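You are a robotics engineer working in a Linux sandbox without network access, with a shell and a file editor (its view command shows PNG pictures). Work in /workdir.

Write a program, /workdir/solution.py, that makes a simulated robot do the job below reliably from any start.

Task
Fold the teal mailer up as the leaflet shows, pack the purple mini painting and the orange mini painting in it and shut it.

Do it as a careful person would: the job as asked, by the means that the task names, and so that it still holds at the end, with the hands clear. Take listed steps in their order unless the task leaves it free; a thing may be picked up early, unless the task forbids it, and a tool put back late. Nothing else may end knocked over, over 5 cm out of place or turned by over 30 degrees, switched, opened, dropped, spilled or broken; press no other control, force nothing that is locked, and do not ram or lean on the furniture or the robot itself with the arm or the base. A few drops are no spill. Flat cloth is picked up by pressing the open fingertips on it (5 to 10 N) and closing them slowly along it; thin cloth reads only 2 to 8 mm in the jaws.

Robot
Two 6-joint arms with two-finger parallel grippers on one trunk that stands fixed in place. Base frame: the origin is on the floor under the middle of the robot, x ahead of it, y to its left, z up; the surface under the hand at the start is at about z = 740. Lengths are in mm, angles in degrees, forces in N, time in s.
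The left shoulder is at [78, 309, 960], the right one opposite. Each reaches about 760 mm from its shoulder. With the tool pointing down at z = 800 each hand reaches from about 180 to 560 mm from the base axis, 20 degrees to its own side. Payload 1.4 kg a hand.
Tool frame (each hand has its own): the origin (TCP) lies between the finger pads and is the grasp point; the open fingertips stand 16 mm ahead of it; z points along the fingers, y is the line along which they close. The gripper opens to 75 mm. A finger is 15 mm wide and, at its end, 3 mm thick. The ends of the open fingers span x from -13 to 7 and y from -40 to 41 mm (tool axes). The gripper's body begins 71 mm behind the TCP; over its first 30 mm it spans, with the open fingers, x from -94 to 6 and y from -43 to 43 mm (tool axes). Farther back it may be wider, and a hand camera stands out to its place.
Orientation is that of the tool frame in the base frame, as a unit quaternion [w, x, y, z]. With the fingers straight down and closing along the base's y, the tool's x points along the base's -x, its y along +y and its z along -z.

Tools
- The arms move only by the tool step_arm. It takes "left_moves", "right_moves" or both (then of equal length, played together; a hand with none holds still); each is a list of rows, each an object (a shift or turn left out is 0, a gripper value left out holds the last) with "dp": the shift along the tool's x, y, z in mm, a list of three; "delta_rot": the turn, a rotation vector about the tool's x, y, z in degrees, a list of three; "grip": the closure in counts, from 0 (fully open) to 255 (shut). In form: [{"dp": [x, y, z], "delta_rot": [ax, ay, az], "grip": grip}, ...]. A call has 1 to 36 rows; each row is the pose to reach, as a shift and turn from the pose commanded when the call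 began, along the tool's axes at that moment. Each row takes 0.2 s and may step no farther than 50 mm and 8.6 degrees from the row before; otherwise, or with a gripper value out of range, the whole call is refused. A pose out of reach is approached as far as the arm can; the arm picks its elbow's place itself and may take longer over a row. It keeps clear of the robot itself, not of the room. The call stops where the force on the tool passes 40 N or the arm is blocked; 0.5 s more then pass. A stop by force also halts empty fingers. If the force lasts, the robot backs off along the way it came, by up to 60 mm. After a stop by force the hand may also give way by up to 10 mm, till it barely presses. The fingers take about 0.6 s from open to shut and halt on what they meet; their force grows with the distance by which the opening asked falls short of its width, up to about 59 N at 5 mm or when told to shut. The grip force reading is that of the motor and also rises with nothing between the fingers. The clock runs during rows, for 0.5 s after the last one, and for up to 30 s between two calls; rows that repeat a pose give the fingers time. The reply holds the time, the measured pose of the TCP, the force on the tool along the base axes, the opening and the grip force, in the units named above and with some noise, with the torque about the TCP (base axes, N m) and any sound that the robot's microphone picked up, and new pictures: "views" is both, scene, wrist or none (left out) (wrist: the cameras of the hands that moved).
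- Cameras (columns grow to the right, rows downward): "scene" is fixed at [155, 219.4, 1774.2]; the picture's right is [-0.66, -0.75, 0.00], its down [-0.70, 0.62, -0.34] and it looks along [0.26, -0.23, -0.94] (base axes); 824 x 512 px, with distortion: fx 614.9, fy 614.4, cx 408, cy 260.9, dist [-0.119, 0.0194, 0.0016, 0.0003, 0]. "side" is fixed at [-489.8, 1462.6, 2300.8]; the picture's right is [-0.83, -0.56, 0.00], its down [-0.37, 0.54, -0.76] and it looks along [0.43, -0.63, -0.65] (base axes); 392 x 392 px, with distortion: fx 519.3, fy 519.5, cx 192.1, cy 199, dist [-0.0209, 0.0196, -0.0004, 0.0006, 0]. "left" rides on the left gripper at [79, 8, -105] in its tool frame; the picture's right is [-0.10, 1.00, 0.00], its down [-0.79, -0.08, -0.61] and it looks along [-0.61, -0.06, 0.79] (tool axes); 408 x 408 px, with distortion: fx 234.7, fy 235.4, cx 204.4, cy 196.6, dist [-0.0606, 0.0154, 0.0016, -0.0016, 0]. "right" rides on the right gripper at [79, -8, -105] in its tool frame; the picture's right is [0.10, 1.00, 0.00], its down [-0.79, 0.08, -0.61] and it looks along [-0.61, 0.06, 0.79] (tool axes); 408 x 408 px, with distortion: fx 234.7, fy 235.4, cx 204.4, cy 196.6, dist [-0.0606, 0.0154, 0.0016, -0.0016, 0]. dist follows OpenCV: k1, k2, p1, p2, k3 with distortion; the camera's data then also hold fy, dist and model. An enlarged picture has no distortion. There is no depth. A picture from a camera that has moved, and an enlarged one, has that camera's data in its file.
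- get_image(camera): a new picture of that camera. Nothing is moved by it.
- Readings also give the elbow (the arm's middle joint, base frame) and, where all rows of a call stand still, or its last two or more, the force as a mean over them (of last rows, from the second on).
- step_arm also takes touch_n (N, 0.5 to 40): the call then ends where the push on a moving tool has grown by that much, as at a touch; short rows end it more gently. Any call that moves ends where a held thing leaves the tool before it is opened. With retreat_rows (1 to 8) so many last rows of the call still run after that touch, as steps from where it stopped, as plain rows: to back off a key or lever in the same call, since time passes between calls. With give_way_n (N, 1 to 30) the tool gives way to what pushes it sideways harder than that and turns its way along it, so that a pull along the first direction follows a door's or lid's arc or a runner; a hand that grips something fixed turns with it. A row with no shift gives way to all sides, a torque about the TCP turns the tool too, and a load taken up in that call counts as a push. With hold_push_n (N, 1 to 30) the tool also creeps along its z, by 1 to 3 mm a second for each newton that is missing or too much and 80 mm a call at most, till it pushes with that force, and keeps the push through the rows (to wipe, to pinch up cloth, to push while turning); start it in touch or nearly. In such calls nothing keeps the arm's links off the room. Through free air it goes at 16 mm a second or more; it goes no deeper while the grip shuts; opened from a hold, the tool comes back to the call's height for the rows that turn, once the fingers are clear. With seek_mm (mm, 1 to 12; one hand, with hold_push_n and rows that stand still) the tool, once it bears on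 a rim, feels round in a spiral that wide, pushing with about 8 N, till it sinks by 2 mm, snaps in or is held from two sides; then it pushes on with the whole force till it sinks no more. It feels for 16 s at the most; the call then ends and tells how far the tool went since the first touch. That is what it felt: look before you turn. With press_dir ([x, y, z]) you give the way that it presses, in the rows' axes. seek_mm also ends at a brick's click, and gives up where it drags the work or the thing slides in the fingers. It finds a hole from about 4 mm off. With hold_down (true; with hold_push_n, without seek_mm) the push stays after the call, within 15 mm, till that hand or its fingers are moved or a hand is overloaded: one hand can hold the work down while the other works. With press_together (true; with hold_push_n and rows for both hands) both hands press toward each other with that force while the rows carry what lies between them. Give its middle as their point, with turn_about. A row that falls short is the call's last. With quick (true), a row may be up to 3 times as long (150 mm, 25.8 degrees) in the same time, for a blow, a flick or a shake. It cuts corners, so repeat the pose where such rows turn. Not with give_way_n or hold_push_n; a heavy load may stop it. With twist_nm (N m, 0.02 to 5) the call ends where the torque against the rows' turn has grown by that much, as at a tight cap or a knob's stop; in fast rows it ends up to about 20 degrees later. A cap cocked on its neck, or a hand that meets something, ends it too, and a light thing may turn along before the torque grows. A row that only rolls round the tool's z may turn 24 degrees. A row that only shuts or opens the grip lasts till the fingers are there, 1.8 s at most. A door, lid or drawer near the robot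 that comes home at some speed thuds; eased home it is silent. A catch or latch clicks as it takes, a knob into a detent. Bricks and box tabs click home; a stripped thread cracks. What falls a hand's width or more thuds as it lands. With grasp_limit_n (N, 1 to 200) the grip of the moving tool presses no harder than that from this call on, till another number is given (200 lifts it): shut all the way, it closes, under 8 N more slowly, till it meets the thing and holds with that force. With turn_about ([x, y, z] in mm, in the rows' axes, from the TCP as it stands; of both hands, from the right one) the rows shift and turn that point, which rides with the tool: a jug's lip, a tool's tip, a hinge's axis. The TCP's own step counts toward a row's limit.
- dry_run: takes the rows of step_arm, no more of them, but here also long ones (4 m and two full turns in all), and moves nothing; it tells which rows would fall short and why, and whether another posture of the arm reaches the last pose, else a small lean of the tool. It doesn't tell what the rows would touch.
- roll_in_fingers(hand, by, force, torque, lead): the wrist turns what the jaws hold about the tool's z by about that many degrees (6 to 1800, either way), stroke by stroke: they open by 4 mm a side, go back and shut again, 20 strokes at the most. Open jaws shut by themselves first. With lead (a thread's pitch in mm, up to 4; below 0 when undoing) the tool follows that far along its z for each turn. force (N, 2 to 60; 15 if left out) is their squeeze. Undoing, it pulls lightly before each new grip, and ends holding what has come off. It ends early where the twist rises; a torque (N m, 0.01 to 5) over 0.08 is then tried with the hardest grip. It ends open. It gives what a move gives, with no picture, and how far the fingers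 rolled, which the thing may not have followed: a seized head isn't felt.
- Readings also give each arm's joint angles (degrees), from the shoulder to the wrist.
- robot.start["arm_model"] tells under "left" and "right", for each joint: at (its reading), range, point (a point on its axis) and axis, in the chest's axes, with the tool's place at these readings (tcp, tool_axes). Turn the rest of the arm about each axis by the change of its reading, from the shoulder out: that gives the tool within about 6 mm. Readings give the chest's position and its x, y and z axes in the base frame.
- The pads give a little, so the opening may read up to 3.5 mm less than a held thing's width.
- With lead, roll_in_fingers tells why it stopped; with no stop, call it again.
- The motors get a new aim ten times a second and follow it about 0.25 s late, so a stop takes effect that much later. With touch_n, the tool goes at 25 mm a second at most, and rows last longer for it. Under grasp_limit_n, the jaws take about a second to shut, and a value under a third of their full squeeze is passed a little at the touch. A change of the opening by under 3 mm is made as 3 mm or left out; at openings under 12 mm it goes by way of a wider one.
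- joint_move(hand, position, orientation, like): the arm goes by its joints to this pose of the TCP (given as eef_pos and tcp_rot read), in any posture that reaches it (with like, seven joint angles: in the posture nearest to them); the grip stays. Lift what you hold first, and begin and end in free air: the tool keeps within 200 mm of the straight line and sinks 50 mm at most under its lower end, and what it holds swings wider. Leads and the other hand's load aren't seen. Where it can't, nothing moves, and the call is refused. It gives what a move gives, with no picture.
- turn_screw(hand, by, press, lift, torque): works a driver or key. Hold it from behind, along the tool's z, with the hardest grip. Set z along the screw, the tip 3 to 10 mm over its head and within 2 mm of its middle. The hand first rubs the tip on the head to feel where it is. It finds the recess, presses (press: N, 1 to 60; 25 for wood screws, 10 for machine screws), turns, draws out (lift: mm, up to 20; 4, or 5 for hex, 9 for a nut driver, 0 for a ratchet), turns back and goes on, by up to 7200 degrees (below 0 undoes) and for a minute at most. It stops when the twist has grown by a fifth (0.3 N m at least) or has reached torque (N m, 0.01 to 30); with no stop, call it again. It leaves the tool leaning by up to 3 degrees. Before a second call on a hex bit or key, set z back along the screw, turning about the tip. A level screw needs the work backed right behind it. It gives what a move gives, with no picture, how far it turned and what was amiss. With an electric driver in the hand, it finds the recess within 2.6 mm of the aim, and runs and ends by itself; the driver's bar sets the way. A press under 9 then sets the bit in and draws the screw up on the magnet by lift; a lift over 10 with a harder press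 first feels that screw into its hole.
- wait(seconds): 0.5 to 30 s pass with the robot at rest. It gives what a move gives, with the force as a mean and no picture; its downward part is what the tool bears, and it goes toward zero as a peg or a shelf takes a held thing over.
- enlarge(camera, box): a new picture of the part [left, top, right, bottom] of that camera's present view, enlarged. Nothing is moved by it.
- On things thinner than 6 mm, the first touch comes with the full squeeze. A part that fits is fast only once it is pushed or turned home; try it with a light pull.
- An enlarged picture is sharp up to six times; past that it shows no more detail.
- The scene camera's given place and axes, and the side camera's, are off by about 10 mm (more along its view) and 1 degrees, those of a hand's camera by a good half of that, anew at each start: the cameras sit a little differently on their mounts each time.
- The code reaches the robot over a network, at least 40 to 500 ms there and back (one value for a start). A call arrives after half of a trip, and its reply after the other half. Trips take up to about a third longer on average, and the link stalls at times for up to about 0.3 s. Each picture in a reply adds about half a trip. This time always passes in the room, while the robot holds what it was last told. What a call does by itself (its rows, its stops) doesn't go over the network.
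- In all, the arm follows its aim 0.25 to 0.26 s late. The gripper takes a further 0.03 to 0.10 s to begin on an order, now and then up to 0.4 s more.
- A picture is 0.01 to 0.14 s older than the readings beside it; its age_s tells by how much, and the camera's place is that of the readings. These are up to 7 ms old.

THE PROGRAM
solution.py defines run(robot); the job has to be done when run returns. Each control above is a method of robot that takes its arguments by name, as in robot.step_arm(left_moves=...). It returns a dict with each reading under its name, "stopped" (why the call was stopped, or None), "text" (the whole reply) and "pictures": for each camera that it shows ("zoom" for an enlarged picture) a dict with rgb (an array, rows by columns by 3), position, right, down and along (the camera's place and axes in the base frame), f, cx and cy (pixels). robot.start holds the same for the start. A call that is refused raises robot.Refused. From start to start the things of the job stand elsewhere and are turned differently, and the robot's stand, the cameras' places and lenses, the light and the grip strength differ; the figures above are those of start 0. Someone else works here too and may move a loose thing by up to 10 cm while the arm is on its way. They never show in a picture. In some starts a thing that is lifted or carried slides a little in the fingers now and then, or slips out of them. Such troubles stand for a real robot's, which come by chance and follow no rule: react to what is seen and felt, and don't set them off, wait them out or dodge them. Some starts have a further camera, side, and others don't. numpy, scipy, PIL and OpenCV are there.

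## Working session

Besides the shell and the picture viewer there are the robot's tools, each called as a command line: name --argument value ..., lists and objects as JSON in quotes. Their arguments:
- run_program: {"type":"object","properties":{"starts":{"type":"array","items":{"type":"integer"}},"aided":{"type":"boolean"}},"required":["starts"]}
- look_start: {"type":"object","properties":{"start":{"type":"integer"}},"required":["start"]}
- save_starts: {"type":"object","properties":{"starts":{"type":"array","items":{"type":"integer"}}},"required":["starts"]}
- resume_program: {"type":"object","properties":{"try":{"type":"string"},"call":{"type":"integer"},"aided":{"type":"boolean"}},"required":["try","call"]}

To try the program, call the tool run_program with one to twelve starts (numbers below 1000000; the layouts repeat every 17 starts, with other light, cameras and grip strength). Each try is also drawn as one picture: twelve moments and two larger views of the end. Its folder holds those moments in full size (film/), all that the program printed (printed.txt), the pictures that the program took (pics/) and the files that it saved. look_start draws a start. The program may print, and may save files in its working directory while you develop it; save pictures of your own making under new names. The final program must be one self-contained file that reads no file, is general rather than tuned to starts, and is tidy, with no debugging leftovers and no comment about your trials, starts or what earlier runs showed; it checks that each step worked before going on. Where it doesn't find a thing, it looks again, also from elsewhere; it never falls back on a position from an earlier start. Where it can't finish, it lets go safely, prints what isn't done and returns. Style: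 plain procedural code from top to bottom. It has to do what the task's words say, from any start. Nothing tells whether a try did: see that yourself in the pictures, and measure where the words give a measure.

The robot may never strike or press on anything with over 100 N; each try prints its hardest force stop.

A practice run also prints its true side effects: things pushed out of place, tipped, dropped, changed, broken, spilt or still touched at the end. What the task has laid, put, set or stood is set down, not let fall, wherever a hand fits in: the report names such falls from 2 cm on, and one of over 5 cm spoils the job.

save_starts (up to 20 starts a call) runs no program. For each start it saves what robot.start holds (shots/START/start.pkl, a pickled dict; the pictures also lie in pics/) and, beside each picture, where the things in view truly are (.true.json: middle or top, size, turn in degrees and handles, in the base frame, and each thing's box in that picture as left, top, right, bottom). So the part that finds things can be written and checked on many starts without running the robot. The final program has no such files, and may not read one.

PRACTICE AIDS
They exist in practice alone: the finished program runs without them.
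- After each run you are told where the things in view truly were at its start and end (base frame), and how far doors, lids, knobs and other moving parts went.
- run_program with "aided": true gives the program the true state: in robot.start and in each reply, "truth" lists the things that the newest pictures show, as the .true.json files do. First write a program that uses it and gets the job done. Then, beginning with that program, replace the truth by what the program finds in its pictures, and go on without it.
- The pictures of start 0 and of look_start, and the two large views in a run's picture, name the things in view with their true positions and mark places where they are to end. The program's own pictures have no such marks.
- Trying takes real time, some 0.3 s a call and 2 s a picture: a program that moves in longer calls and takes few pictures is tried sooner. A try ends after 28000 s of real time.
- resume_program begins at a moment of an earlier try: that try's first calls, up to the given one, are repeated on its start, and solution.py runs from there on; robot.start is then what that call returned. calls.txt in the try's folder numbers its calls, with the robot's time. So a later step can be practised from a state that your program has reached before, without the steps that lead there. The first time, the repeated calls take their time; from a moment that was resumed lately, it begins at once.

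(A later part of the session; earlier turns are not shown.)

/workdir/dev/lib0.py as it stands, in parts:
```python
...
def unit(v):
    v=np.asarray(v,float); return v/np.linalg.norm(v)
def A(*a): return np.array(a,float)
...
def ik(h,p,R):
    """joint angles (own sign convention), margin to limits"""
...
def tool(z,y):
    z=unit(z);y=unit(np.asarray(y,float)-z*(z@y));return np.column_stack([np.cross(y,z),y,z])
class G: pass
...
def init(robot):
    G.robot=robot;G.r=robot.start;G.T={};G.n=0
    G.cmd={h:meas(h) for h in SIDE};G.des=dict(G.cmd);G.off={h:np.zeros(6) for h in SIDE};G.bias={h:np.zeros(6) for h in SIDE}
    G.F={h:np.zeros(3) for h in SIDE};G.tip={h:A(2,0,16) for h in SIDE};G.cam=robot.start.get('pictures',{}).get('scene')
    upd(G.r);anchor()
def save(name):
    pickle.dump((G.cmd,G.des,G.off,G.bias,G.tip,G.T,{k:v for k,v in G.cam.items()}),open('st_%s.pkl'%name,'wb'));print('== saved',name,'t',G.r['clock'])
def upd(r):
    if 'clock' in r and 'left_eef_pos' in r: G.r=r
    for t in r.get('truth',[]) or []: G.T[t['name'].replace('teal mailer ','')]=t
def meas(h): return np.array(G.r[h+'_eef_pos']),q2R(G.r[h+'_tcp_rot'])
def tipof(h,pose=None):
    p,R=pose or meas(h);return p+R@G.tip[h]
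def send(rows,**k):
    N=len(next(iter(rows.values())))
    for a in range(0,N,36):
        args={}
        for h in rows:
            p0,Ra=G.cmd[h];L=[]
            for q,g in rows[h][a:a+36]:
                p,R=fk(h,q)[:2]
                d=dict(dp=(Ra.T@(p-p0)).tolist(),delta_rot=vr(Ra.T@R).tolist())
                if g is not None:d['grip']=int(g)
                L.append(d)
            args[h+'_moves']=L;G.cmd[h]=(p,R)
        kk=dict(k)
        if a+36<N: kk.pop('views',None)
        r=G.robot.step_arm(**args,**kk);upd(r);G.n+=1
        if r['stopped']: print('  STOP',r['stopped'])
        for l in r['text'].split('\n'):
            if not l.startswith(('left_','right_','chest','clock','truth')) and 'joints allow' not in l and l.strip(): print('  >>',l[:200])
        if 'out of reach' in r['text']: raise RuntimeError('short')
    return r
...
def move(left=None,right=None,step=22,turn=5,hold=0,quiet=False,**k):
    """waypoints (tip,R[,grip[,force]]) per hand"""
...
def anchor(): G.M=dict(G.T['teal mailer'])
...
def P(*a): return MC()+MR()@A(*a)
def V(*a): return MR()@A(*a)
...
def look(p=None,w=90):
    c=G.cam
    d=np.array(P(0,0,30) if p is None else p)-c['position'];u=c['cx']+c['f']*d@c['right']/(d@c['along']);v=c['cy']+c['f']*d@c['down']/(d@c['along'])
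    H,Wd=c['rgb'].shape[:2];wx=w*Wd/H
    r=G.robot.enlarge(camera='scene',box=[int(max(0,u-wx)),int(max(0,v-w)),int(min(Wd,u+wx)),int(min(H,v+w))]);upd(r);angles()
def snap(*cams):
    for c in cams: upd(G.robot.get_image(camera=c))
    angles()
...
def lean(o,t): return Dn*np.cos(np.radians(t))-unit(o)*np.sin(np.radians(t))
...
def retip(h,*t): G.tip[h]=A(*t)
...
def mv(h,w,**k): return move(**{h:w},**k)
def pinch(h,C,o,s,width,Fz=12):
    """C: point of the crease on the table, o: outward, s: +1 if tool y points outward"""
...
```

View /workdir/pics/m.png

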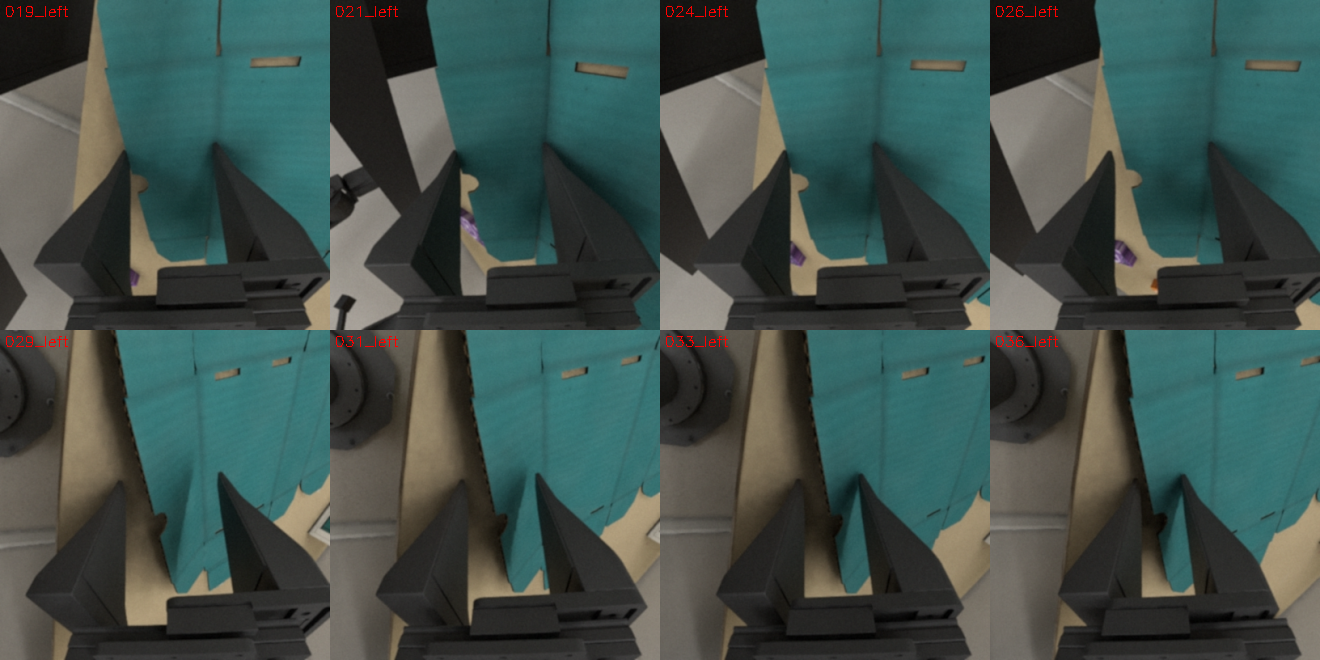

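```bash
cd /workdir; head -30 runs/023_start0/calls.txt | cut -c1-150; cat dev/wd.py; python3 - <<'EOF'
import re
s=open('/workdir/dev/lib0.py').read()
s=s.replace("""    upd(G.r);anchor()
""","""    G.log={};upd(G.r)
    if RESUME: G.__dict__ and [setattr(G,k,v) for k,v in pickle.loads(RESUME).items()];upd(G.r)
    else: anchor()
""")
s=s.replace("""def upd(r):
""","""def upd(r):
    if 'clock' in r and hasattr(G,'M'):
        G.log[round(r['clock'],1)]=pickle.dumps({k:getattr(G,k) for k in ('cmd','des','off','bias','F','tip','M','T')}|{'cam':{k:(v if k!='rgb' else np.zeros((v.shape[0],v.shape[1],0))) for k,v in G.cam.items()}})
        pickle.dump(G.log,open('state.pkl','wb'))
""")
s=s.replace("'joints allow' not in l and","'joints allow' not in l and 'stops so far' not in l and")
s=s.replace("if 'out of reach' in r['text']: raise","if 'out of reach' in r['text'] or r['stopped']: raise")
open('/workdir/dev/lib0.py','w').write(s)
EOF
cat > dev/res.py <<'EOF'
import sys,pickle,glob,re
a=sys.argv[1]
if not a: print('RESUME=None');sys.exit()
n,t=a.split(':');d=glob.glob('/workdir/runs/%03d_*'%int(n))[0]
L=pickle.load(open(d+'/state.pkl','rb'));k=min(L,key=lambda x:abs(x-float(t)))
print('RESUME=',repr(L[k]))
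print('state at',k,d,file=sys.stderr)
for l in open(d+'/calls.txt'):
    m=re.findall(r'([0-9.]+) s',l)
    if m and abs(float(m[0])-k)<2.5: print(l[:120].rstrip(),file=sys.stderr)
EOF
cat > dev/b.sh <<'EOF'
#!/bin/bash
cd /workdir/dev; (sed "s/WD_SECONDS/${WD:-1200}/" wd.py; python3 res.py "$RES"; cat "$@") > ../solution.py; python3 -m py_compile ../solution.py
EOF
cat > dev/e7.py <<'EOF'
def run(robot):
    init(robot)
    o=V(0,-1,0);h='left';X=-35
    R=lambda a:tool(lean(o,-a),-o)
    C=pinch(h,P(X,-56.5,0),o,-1,62.8)
    move(left=(C,R(38),None,(0,0,-12)));snap(h)
    move(left=(C,R(10),None,(0,0,-12)),quiet=True)
    retip(h,2,39,16)
    move(left=[(C,R(10),0,(0,0,-2)),(C+A(0,0,50),R(10))],grasp_limit_n=200);snap(h);anchor()
    retip(h,2,0,16)
    RL=tool(lean(V(-1,.35,0),45),V(-1,0,0));H=P(-50,20,3)
    def arc(a,r,n=0,X=35): a=np.radians(a);return P(X,-56.5-r*np.cos(a)-n*np.sin(a),1.5+r*np.sin(a)-n*np.cos(a))
    def nin(a): return unit(arc(a,0,0)-arc(a,0,1))
    RR=lambda l:tool(unit(lean(V(1,0,0),20)-o*np.tan(np.radians(l))),o)
    move(left=[(H+A(0,0,50),RL,255),(H+A(0,0,6),RL)],right=[(P(35,-140,50),RR(25),255),(P(35,-130,5),RR(25))],quiet=True)
    move(left=(H,RL,None,(0,0,-10)),step=3)
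    move(left=(H,RL,None,A(0,0,-12)+o*2),right=[(P(35,-120,4),RR(25)),(arc(20,56,10),RR(25),None,nin(20)*2-o*2),(arc(40,54,10),RR(25),None,nin(40)*4-o*2),(arc(60,52,9),RR(20),None,nin(60)*5)],step=6);snap('right')
    a0=60
    for top in (80,100,120,140,160):
        move(right=[(arc(a,50,6),RR(0),None,nin(a)*5) for a in np.arange(a0,top+1,10)],step=8);snap('right')
        a0=top-70
        move(right=[(arc(a,50,6),RR(0)) for a in np.arange(top,max(a0,50)-1,-10)],step=8,quiet=True);snap('right')
        a0=max(a0,50)
    move(right=(arc(60,80,6),RR(0)));snap('right')
    robot.wait(seconds=20);snap('right')
    look(P(0,-50,0))
EOF
dev/b.sh lib0.py e7.py
```

```text
1 4.1 s step_arm
2 5.4 s step_arm
3 9.4 s step_arm
4 11.3 s step_arm
5 11.5 s get_image
6 14.6 s step_arm
7 17.6 s step_arm
8 18.5 s step_arm
9 19.4 s step_arm
10 20.4 s step_arm
11 22.3 s step_arm
12 25.2 s step_arm
13 26.2 s step_arm
14 27.3 s step_arm
15 27.6 s get_image
16 30.0 s step_arm
17 30.3 s get_image
18 32.3 s step_arm
19 32.6 s get_image
20 33.8 s step_arm
21 34.0 s get_image
22 37.3 s step_arm
23 37.5 s get_image
24 39.1 s step_arm
25 39.4 s get_image
26 40.9 s step_arm
27 41.1 s get_image
28 42.7 s step_arm
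29 43.0 s get_image
30 44.1 s step_arm
import faulthandler as _fh, sys as _sys, threading as _th, os as _os
def _bark():
    print('WATCHDOG',flush=True); _os._exit(1)
_t=_th.Timer(WD_SECONDS,_bark);_t.daemon=True;_t.start()
```

run_program --starts '[0]' --aided true

```text
start 0: the program ran to its end; ended at 100 s after 41 calls; force stops 0; side effects: gift box is still touched; picture: runs/024_start0/film.png
truly, at the start (base frame, mm): teal mailer middle [412.0, 61.0, 741.0], turned -79.0 degrees; purple mini painting middle [296.0, -256.0, 749.0], turned 50.0 degrees; teal mailer inside top [416.0, 62.0, 743.0], turned -79.0 degrees; orange mini painting middle [457.0, -276.0, 749.0], turned -26.0 degrees; teal mailer right inner wall middle [448.0, -125.0, 741.0], turned to 0.0 degrees (shut 90.0, open 0.0); teal mailer right front ear middle [348.0, -64.0, 741.0], turned to -0.0 degrees (shut 90.0, open 0.0); teal mailer right wall top middle [442.0, -91.0, 741.0], turned to 0.0 degrees (shut 90.0, open 0.0); teal mailer right outer wall middle [435.0, -57.0, 741.0], turned to -0.0 degrees (shut 90.0, open 0.0); teal mailer left inner wall middle [376.0, 246.0, 741.0], turned to 0.0 degrees (shut 90.0, open 0.0); teal mailer right back ear middle [518.0, -30.0, 741.0], turned to 0.0 degrees (shut 90.0, open 0.0); teal mailer front wall middle [326.0, 44.0, 741.0], turned to 0.0 degrees (shut 90.0, open 0.0); teal mailer left wall top middle [382.0, 213.0, 741.0], turned to 0.0 degrees (shut 90.0, open 0.0); teal mailer left outer wall middle [389.0, 179.0, 741.0], turned to -0.0 degrees (shut 90.0, open 0.0); teal mailer back wall middle [498.0, 78.0, 741.0], turned to -0.0 degrees (shut 90.0, open 0.0); teal mailer left back ear middle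 [476.0, 185.0, 741.0], turned to 0.0 degrees (shut 90.0, open 0.0); teal mailer right lid wing middle [603.0, -4.0, 741.0], turned to 0.0 degrees (shut 90.0, open 0.0)
truly, at the end (base frame, mm): teal mailer middle [422.0, 60.0, 741.0], turned -74.0 degrees; purple mini painting middle [296.0, -256.0, 749.0], turned 50.0 degrees; teal mailer inside top [426.0, 61.0, 743.0], turned -74.0 degrees; orange mini painting middle [457.0, -276.0, 749.0], turned -26.0 degrees; teal mailer left outer wall middle [389.0, 175.0, 742.0], turned to 0.0 degrees (shut 90.0, open 0.0); teal mailer left back ear middle [475.0, 190.0, 742.0], turned to 0.0 degrees (shut 90.0, open 0.0); teal mailer front wall middle [362.0, 43.0, 772.0], turned to 79.0 degrees (shut 90.0, open 0.0); teal mailer back wall middle [507.0, 84.0, 741.0], turned to 0.0 degrees (shut 90.0, open 0.0); teal mailer left wall top middle [379.0, 209.0, 742.0], turned to -0.0 degrees (shut 90.0, open 0.0); teal mailer left front ear middle [331.0, 148.0, 771.0], turned to -1.1 degrees (shut 90.0, open 0.0); teal mailer right front ear middle [392.0, -63.0, 771.0], turned to -1.1 degrees (shut 90.0, open 0.0); teal mailer left inner wall middle [370.0, 242.0, 742.0], turned to -0.0 degrees (shut 90.0, open 0.0); teal mailer left lid wing middle [562.0, 204.0, 742.0], turned to 0.0 degrees (shut 90.0, open 0.0); teal mailer lid middle [590.0, 108.0, 741.0], turned to -0.0 degrees (shut 90.0, open 0.0); teal mailer right outer wall middle [455.0, -55.0, 742.0], turned to -0.0 degrees (shut 90.0, open 0.0); teal mailer right back ear middle [536.0, -22.0, 742.0], turned to 0.0 degrees (shut 90.0, open 0.0)
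truly, parts that move: teal mailer right inner wall turns from 90 (shut) to 0 (open) degrees: 0 at the start, 0 to 0 on the way, -0 at the end; teal mailer right front ear turns from 90 (shut) to 0 (open) degrees: -0 at the start, -10.3 to -0 on the way, -1.1 at the end; teal mailer right wall top turns from 90 (shut) to 0 (open) degrees: 0 at the start, 0 to 0 on the way, -0 at the end; teal mailer right outer wall turns from 90 (shut) to 0 (open) degrees: -0 at the start, -0 to 0.1 on the way, -0 at the end; teal mailer left inner wall turns from 90 (shut) to 0 (open) degrees: 0 at the start, 0 to 0 on the way, -0 at the end; teal mailer right back ear turns from 90 (shut) to 0 (open) degrees: 0 at the start, 0 to 0 on the way, 0 at the end; teal mailer front wall turns from 90 (shut) to 0 (open) degrees: 0 at the start, 0 to 140 on the way, 79 at the end; teal mailer left wall top turns from 90 (shut) to 0 (open) degrees: 0 at the start, 0 to 0 on the way, -0 at the end
t8 l [-35.2 -85.4  12.5] e[-0.2  0.5  1. ] F[ 0.1 -0.2  0.7] o75
t10 l [-35.8 -87.8   3.1] e[-0.8 -1.9  1.6] F[ 0.1  0.2 -8.3] o75
t13 l [-35.9 -89.8   2.6] e[-0.9 -3.9  1.1] F[ -0.5   0.4 -14.6] o60
59.5/6.9
t14 l [-35.9 -58.9   1.6] e[-0.9 -4.2  1.2] F[ -0.4   0.7 -14.1] o60
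59.5/6.8
t16 l [-36.8 -56.8   1.6] e[-1.8 -2.2  1.2] F[  0.5   0.8 -10.3] o59
   box [413.0, 61.0, 741.0] -79.0 0 FW=39
t21 l [-33.1 -56.   51.7] e[ 1.9 -1.3  1.3] F[-0.3  0.5 -1.2] o75
   box [413.0, 61.0, 742.0] -79.0 0 FW=12
t30 l [-50.6  21.4   3.3] e[-0.6  1.4  0.3] F[ 0.3  0.4 -9.6] o0
t33 l [-49.7  24.    3. ] e[0.3 4.  0. ] F[  0.   -2.3 -11.8] o0 r [ 45.8 -86.8  44.1] e[10.8  3.5  2.1] F[-1.8  3.9  1.1] o0
   box [422.0, 60.0, 741.0] -74.0 0 FW=48
t36 r [ 44.2 -66.1  56.8] e[9.2 5.  7.1] F[-2.1  4.8 -2.5] o0
   box [422.0, 60.0, 741.0] -74.0 0 FW=71
   box [422.0, 60.0, 741.0] -74.0 0 FW=36
t43 r [ 34.7 -36.1  56.5] e[-0.3 17.6  4.7] F[-0.3  2.7 -0.6] o0
   box [422.0, 60.0, 741.0] -74.0 0 FW=100
   box [422.0, 60.0, 741.0] -74.0 0 FW=51
t52 r [ 29.7 -24.1  50.4] e[-5.3 12.5  2.6] F[ 0.7  2.7 -1.4] o0
   box [422.0, 60.0, 741.0] -74.0 0 FW=115
   box [422.0, 60.0, 741.0] -74.0 0 FW=60
t62 r [ 32.1 -13.1  37.9] e[-2.9  8.9 -0.3] F[ 0.6  1.8 -2.1] o0
   box [422.0, 60.0, 741.0] -74.0 0 FW=134
   box [422.0, 60.0, 741.0] -74.0 0 FW=71
t72 r [32.7 -7.9 35.4] e[-2.3  3.7 11.2] F[-0.4  2.1 -7.5] o0
   box [422.0, 60.0, 741.0] -74.0 0 FW=140 LFE=-10 RFE=-10
   box [422.0, 60.0, 741.0] -74.0 0 FW=79 LFE=-1 RFE=-1
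t78 r [  35.4 -103.5   66.2] e[ 0.4 -1.8 -1.6] F[0.2 0.  0.9] o0
   box [422.0, 60.0, 741.0] -74.0 0 FW=79 LFE=-1 RFE=-1
   box [422.0, 60.0, 741.0] -74.0 0 FW=79 LFE=-1 RFE=-1
   box [422.0, 60.0, 741.0] -74.0 0 FW=79 LFE=-1 RFE=-1
```

```bash
cd /workdir; cat > dev/e7.py <<'EOF'
def run(robot):
    init(robot)
    o=V(0,-1,0)
    def arc(a,r,n=0,X=35): a=np.radians(a);return P(X,-56.5-r*np.cos(a)-n*np.sin(a),1.5+r*np.sin(a)-n*np.cos(a))
    def nin(a): return unit(arc(a,0,0)-arc(a,0,1))
    RR=lambda l:tool(unit(lean(V(1,0,0),20)-o*np.tan(np.radians(l))),o)
    def push(top,T,F=5):
        if top: move(right=[(arc(a,50,6),RR(0),None,nin(a)*F) for a in np.arange(50,top+1,10)],step=12,quiet=True)
        if T: upd(robot.wait(seconds=T))
        print('held',T,end='');snap('right')
        move(right=[(arc(a,50,6),RR(0)) for a in np.arange(top or 100,49,-10)],step=20,quiet=True);snap('right')
    push(0,20)
    push(100,0);push(100,0);push(100,25)
    push(130,0);push(130,5);push(130,20)
    push(160,0,5);push(160,10,5);push(160,0,12)
EOF
RES=24:43 dev/b.sh lib0.py e7.py
```

```text
state at 42.9 /workdir/runs/024_start0
21 42.9 s step_arm
22 43.1 s get_image
```

resume_program --try "024_start0" --call 21 --aided true

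```text
start 0: the program ran to its end; ended at 197 s after 44 calls; force stops 0; side effects: gift box is still touched; gift box front is still touched; picture: runs/025_start0/film.png
truly, at the start (base frame, mm): teal mailer middle [412.0, 61.0, 741.0], turned -79.0 degrees; purple mini painting middle [296.0, -256.0, 749.0], turned 50.0 degrees; teal mailer inside top [416.0, 62.0, 743.0], turned -79.0 degrees; orange mini painting middle [457.0, -276.0, 749.0], turned -26.0 degrees; teal mailer right inner wall middle [448.0, -125.0, 741.0], turned to 0.0 degrees (shut 90.0, open 0.0); teal mailer right front ear middle [348.0, -64.0, 741.0], turned to -0.0 degrees (shut 90.0, open 0.0); teal mailer right wall top middle [442.0, -91.0, 741.0], turned to 0.0 degrees (shut 90.0, open 0.0); teal mailer right outer wall middle [435.0, -57.0, 741.0], turned to -0.0 degrees (shut 90.0, open 0.0); teal mailer left inner wall middle [376.0, 246.0, 741.0], turned to 0.0 degrees (shut 90.0, open 0.0); teal mailer right back ear middle [518.0, -30.0, 741.0], turned to 0.0 degrees (shut 90.0, open 0.0); teal mailer front wall middle [326.0, 44.0, 741.0], turned to 0.0 degrees (shut 90.0, open 0.0); teal mailer left wall top middle [382.0, 213.0, 741.0], turned to 0.0 degrees (shut 90.0, open 0.0); teal mailer left outer wall middle [389.0, 179.0, 741.0], turned to -0.0 degrees (shut 90.0, open 0.0); teal mailer back wall middle [498.0, 78.0, 741.0], turned to -0.0 degrees (shut 90.0, open 0.0); teal mailer left back ear middle [476.0, 185.0, 741.0], turned to 0.0 degrees (shut 90.0, open 0.0); teal mailer right lid wing middle [603.0, -4.0, 741.0], turned to 0.0 degrees (shut 90.0, open 0.0)
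truly, at the end (base frame, mm): teal mailer middle [422.0, 60.0, 741.0], turned -74.0 degrees; purple mini painting middle [296.0, -256.0, 749.0], turned 50.0 degrees; teal mailer inside top [426.0, 61.0, 743.0], turned -74.0 degrees; orange mini painting middle [457.0, -276.0, 749.0], turned -26.0 degrees; teal mailer front wall middle [345.0, 37.0, 761.0], turned to 38.5 degrees (shut 90.0, open 0.0); teal mailer left outer wall middle [389.0, 175.0, 741.0], turned to 0.0 degrees (shut 90.0, open 0.0); teal mailer left back ear middle [475.0, 190.0, 742.0], turned to 0.0 degrees (shut 90.0, open 0.0); teal mailer back wall middle [507.0, 84.0, 741.0], turned to 0.0 degrees (shut 90.0, open 0.0); teal mailer right front ear middle [376.0, -68.0, 760.0], turned to -0.8 degrees (shut 90.0, open 0.0); teal mailer left wall top middle [379.0, 208.0, 742.0], turned to -0.0 degrees (shut 90.0, open 0.0); teal mailer left front ear middle [314.0, 143.0, 760.0], turned to -0.8 degrees (shut 90.0, open 0.0); teal mailer left inner wall middle [369.0, 241.0, 741.0], turned to 0.0 degrees (shut 90.0, open 0.0); teal mailer right outer wall middle [456.0, -55.0, 741.0], turned to -0.0 degrees (shut 90.0, open 0.0); teal mailer left lid wing middle [562.0, 205.0, 742.0], turned to 0.0 degrees (shut 90.0, open 0.0); teal mailer lid middle [590.0, 109.0, 741.0], turned to -0.0 degrees (shut 90.0, open 0.0); teal mailer right wall top middle [465.0, -89.0, 742.0], turned to -0.0 degrees (shut 90.0, open 0.0)
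truly, parts that move: teal mailer right inner wall turns from 90 (shut) to 0 (open) degrees: 0 at the start, 0 to 0 on the way, 0 at the end; teal mailer right front ear turns from 90 (shut) to 0 (open) degrees: -0 at the start, -11.9 to -0 on the way, -0.8 at the end; teal mailer right wall top turns from 90 (shut) to 0 (open) degrees: 0 at the start, 0 to 0 on the way, -0 at the end; teal mailer right outer wall turns from 90 (shut) to 0 (open) degrees: -0 at the start, -0 to 0.1 on the way, -0 at the end; teal mailer left inner wall turns from 90 (shut) to 0 (open) degrees: 0 at the start, 0 to 0 on the way, 0 at the end; teal mailer right back ear turns from 90 (shut) to 0 (open) degrees: 0 at the start, 0 to 0 on the way, 0 at the end; teal mailer front wall turns from 90 (shut) to 0 (open) degrees: 0 at the start, 0 to 140.7 on the way, 38.5 at the end; teal mailer left wall top turns from 90 (shut) to 0 (open) degrees: 0 at the start, 0 to 0 on the way, -0 at the end
held 20   box [422.0, 60.0, 741.0] -74.0 0 FW=102
   box [422.0, 60.0, 741.0] -74.0 0 FW=59
held 0   box [422.0, 60.0, 741.0] -74.0 0 FW=103
   box [422.0, 60.0, 741.0] -74.0 0 FW=60
held 0   box [422.0, 60.0, 741.0] -74.0 0 FW=103
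   box [422.0, 60.0, 741.0] -74.0 0 FW=60
held 25   box [422.0, 60.0, 741.0] -74.0 0 FW=104
   box [422.0, 60.0, 741.0] -74.0 0 FW=61
held 0   box [422.0, 60.0, 741.0] -74.0 0 FW=127
   box [422.0, 60.0, 741.0] -74.0 0 FW=68
held 5   box [422.0, 60.0, 741.0] -74.0 0 FW=130
   box [422.0, 60.0, 741.0] -74.0 0 FW=76
held 20   box [422.0, 60.0, 741.0] -74.0 0 FW=132
   box [422.0, 60.0, 741.0] -74.0 0 FW=78
held 0   box [422.0, 60.0, 741.0] -74.0 0 FW=139 LFE=-9 RFE=-9
   box [422.0, 60.0, 741.0] -74.0 0 FW=81 LFE=-1 RFE=-1
held 10   box [422.0, 60.0, 741.0] -74.0 0 FW=141 LFE=-12 RFE=-12
   box [422.0, 60.0, 741.0] -74.0 0 FW=84 LFE=-1 RFE=-1
held 0   box [422.0, 60.0, 741.0] -74.0 0 FW=84 LFE=-1 RFE=-1
   box [422.0, 60.0, 741.0] -74.0 0 FW=38 LFE=-1 RFE=-1
```

```bash
cd /workdir/dev; cat > top.py <<'EOF'
import pickle,numpy as np,cv2,json
ims=[]
for s in range(17):
    st=pickle.load(open(f'../shots/{s}/start.pkl','rb'));c=st['pictures']['scene']
    if s==0: print({k:(v if k!='rgb' else v.shape) for k,v in c.items()})
    k=3.6;xs=np.arange(950,0,-k);ys=np.arange(700,-600,-k);Y,X=np.meshgrid(ys,xs)
    d=np.stack([X,Y,X*0+740],-1)-c['position'];z=d@c['along'];x=d@c['right']/z;y=d@c['down']/z
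    k1,k2=c.get('dist',[0,0])[:2];r2=x*x+y*y;g=1+k1*r2+k2*r2*r2
    im=cv2.remap(c['rgb'][...,::-1],(c['cx']+c['f']*x*g).astype('f4'),(c['cy']+c['f']*y*g).astype('f4'),cv2.INTER_AREA)
    px=lambda x,y:(int((700-y)/k),int((950-x)/k))
    for x in (200,400,600,800): cv2.line(im,px(x,700),px(x,-600),(255,255,255),1)
    for y in (-400,-200,0,200,400): cv2.line(im,px(0,y),px(950,y),(255,255,255) if y else (0,255,255),1)
    cv2.putText(im,str(s),(4,20),0,.7,(0,0,255),2);ims.append(im)
ims+=[im*0]*3
cv2.imwrite('../pics/m.png',np.vstack([np.hstack(ims[i:i+5]) for i in range(0,20,5)]))
EOF
python3 top.py
```

```text
{'position': array([ 155. ,  219.4, 1774.2]), 'right': array([-0.6624, -0.7491,  0.    ]), 'down': array([-0.7037,  0.6223, -0.3428]), 'along': array([ 0.2568, -0.2271, -0.9394]), 'f': 614.9, 'cx': 408.0, 'cy': 260.9, 'fy': 614.4, 'dist': array([-0.119 ,  0.0194,  0.0016,  0.0003,  0.    ]), 'model': 'radial', 'age_s': 0.1, 'rgb': (512, 824, 3)}
```

View /workdir/pics/m.png

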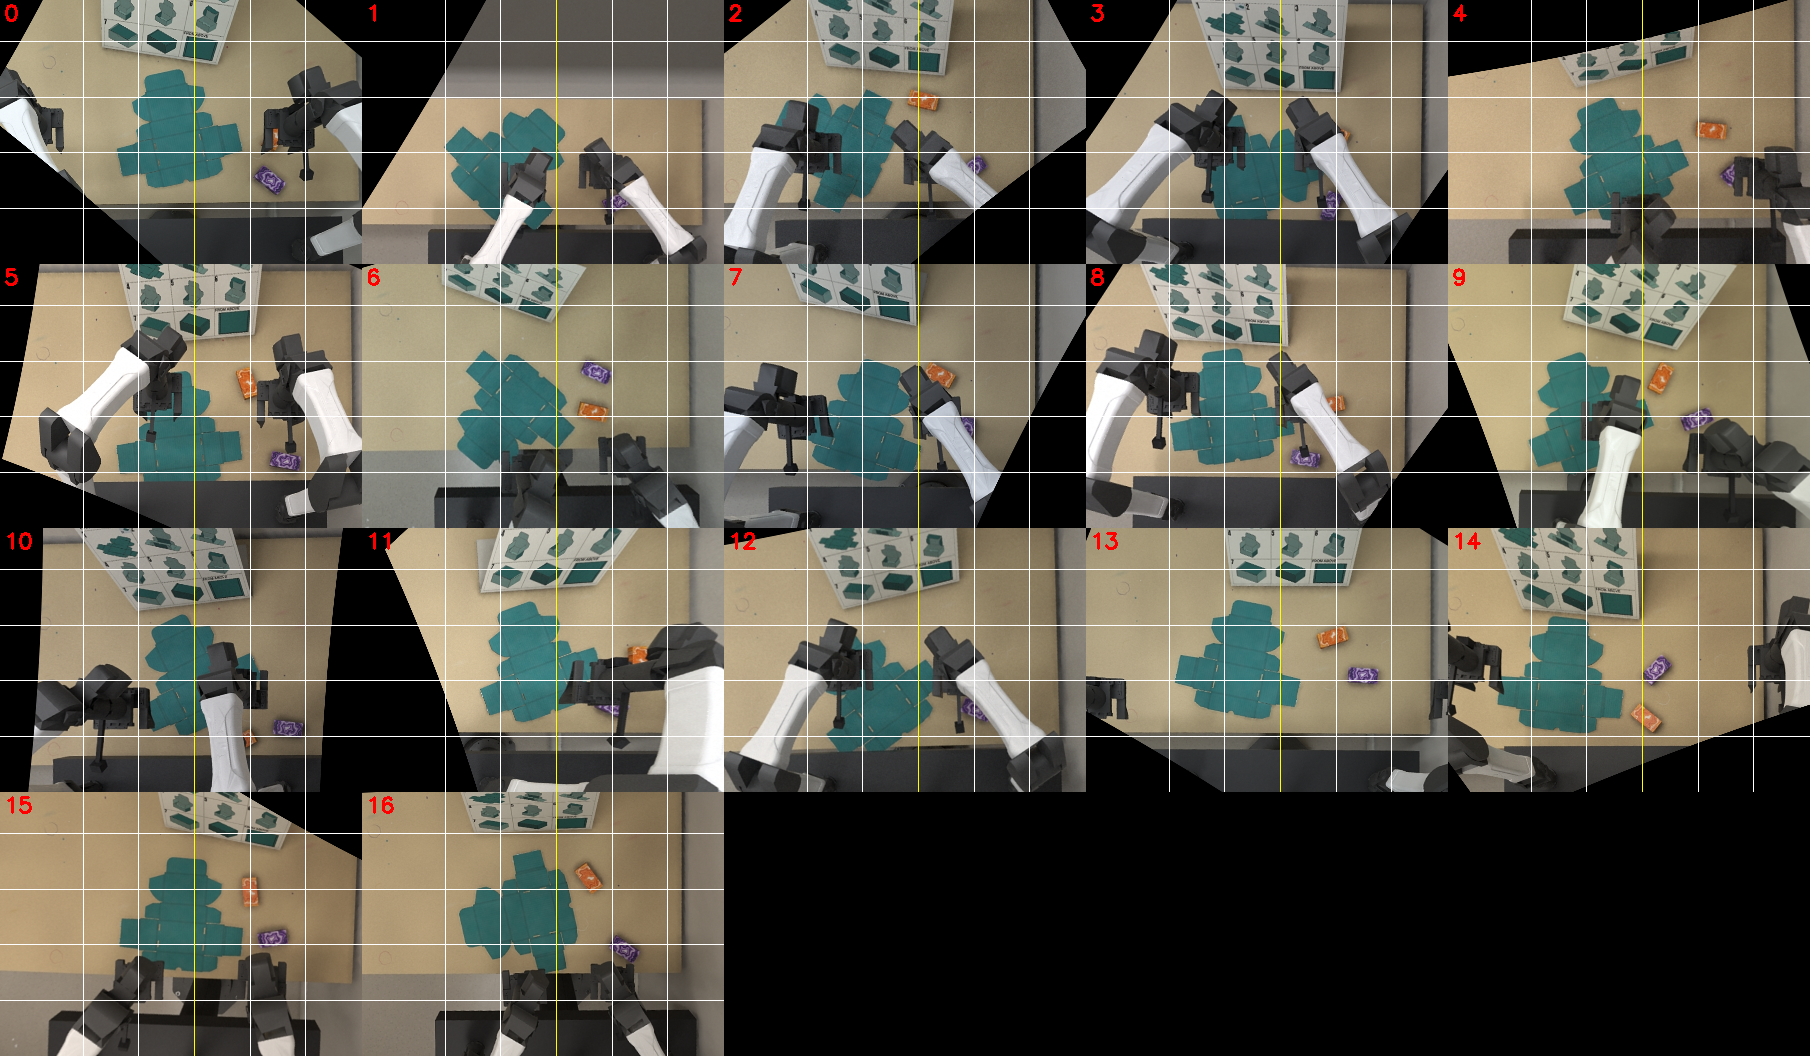

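```bash
cd /workdir; cat > dev/e9.py <<'EOF'
def run(robot):
    init(robot)
    retip('left',0,0,0);retip('right',0,0,0)
    RR=tool(lean(A(0,-1,0),15),A(-1,0,0))
    if ik('right',A(380,-150,900),RR)[1]<0: print('x')
    mv('right',(A(380,-130,880),tool(A(0,1,-.9),A(-1,0,0)),0))
    out=[]
    for y,g in ((A(1,0,0),0),(A(1,0,0),255),(A(0,1,0),0),(A(0,1,0),255)):
        mv('left',(A(380,170,790),tool(Dn,y),g),hold=2)
        r=robot.enlarge(camera='right',box=[90,0,330,240]);out.append((meas('left'),G.r['left_opening'],r['pictures']['zoom']))
    pickle.dump(out,open('hand.pkl','wb'))
EOF
dev/b.sh lib0.py e9.py
```

```text
(no output)
```

run_program --starts '[0]' --aided true

```text
start 0: the program ran to its end; ended at 19 s after 9 calls; force stops 0; side effects: none; picture: runs/026_start0/film.png
truly, at the start (base frame, mm): teal mailer middle [412.0, 61.0, 741.0], turned -79.0 degrees; purple mini painting middle [296.0, -256.0, 749.0], turned 50.0 degrees; teal mailer inside top [416.0, 62.0, 743.0], turned -79.0 degrees; orange mini painting middle [457.0, -276.0, 749.0], turned -26.0 degrees; teal mailer right inner wall middle [448.0, -125.0, 741.0], turned to 0.0 degrees (shut 90.0, open 0.0); teal mailer right front ear middle [348.0, -64.0, 741.0], turned to -0.0 degrees (shut 90.0, open 0.0); teal mailer right wall top middle [442.0, -91.0, 741.0], turned to 0.0 degrees (shut 90.0, open 0.0); teal mailer right outer wall middle [435.0, -57.0, 741.0], turned to -0.0 degrees (shut 90.0, open 0.0); teal mailer left inner wall middle [376.0, 246.0, 741.0], turned to 0.0 degrees (shut 90.0, open 0.0); teal mailer right back ear middle [518.0, -30.0, 741.0], turned to 0.0 degrees (shut 90.0, open 0.0); teal mailer front wall middle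 [326.0, 44.0, 741.0], turned to 0.0 degrees (shut 90.0, open 0.0); teal mailer left wall top middle [382.0, 213.0, 741.0], turned to 0.0 degrees (shut 90.0, open 0.0); teal mailer left outer wall middle [389.0, 179.0, 741.0], turned to -0.0 degrees (shut 90.0, open 0.0); teal mailer back wall middle [498.0, 78.0, 741.0], turned to -0.0 degrees (shut 90.0, open 0.0); teal mailer left back ear middle [476.0, 185.0, 741.0], turned to 0.0 degrees (shut 90.0, open 0.0); teal mailer right lid wing middle [603.0, -4.0, 741.0], turned to 0.0 degrees (shut 90.0, open 0.0)
truly, at the end (base frame, mm): teal mailer middle [412.0, 61.0, 741.0], turned -79.0 degrees; purple mini painting middle [296.0, -256.0, 749.0], turned 50.0 degrees; teal mailer inside top [416.0, 62.0, 743.0], turned -79.0 degrees; orange mini painting middle [457.0, -276.0, 749.0], turned -26.0 degrees; teal mailer left outer wall middle [389.0, 179.0, 741.0], turned to -0.0 degrees (shut 90.0, open 0.0); teal mailer left wall top middle [382.0, 213.0, 741.0], turned to 0.0 degrees (shut 90.0, open 0.0); teal mailer left front ear middle [306.0, 152.0, 741.0], turned to -0.0 degrees (shut 90.0, open 0.0); teal mailer left inner wall middle [376.0, 246.0, 741.0], turned to 0.0 degrees (shut 90.0, open 0.0); teal mailer left back ear middle [476.0, 185.0, 741.0], turned to 0.0 degrees (shut 90.0, open 0.0); teal mailer front wall middle [326.0, 44.0, 741.0], turned to 0.0 degrees (shut 90.0, open 0.0); teal mailer right inner wall middle [448.0, -125.0, 741.0], turned to 0.0 degrees (shut 90.0, open 0.0); teal mailer right wall top middle [442.0, -91.0, 741.0], turned to 0.0 degrees (shut 90.0, open 0.0); teal mailer right front ear middle [348.0, -64.0, 741.0], turned to -0.0 degrees (shut 90.0, open 0.0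); teal mailer back wall middle [498.0, 78.0, 741.0], turned to -0.0 degrees (shut 90.0, open 0.0); teal mailer right outer wall middle [435.0, -57.0, 741.0], turned to -0.0 degrees (shut 90.0, open 0.0); teal mailer left lid wing middle [564.0, 193.0, 741.0], turned to 0.0 degrees (shut 90.0, open 0.0)
truly, parts that move: teal mailer right inner wall turns from 90 (shut) to 0 (open) degrees: 0 at the start, 0 to 0 on the way, 0 at the end; teal mailer right front ear turns from 90 (shut) to 0 (open) degrees: -0 at the start, -0 to -0 on the way, -0 at the end; teal mailer right wall top turns from 90 (shut) to 0 (open) degrees: 0 at the start, 0 to 0 on the way, 0 at the end; teal mailer right outer wall turns from 90 (shut) to 0 (open) degrees: -0 at the start, -0 to -0 on the way, -0 at the end; teal mailer left inner wall turns from 90 (shut) to 0 (open) degrees: 0 at the start, 0 to 0 on the way, 0 at the end; teal mailer right back ear turns from 90 (shut) to 0 (open) degrees: 0 at the start, 0 to 0 on the way, 0 at the end; teal mailer front wall turns from 90 (shut) to 0 (open) degrees: 0 at the start, 0 to 0 on the way, 0 at the end; teal mailer left wall top turns from 90 (shut) to 0 (open) degrees: 0 at the start, 0 to 0 on the way, 0 at the end
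t5 r [182.2 -68.1 137.8] e[ 0.8 -0.3 -2.2] F[-0.6  0.4 -0.9] o75
t10 l [-113.1  -12.    48.1] e[ 0.  -1.4 -1.9] F[-0.1 -0.1  1.6] o75
t12 l [-109.9  -10.3   48.6] e[ 3.2  0.3 -1.4] F[-0.6  0.1 -0.4] o0
t17 l [-113.7  -12.1   48.3] e[-0.6 -1.5 -1.7] F[-0.1  0.1  1.2] o75
t19 l [-113.6  -12.1   48.4] e[-0.5 -1.5 -1.6] F[-0.2  0.1  1.2] o0
```

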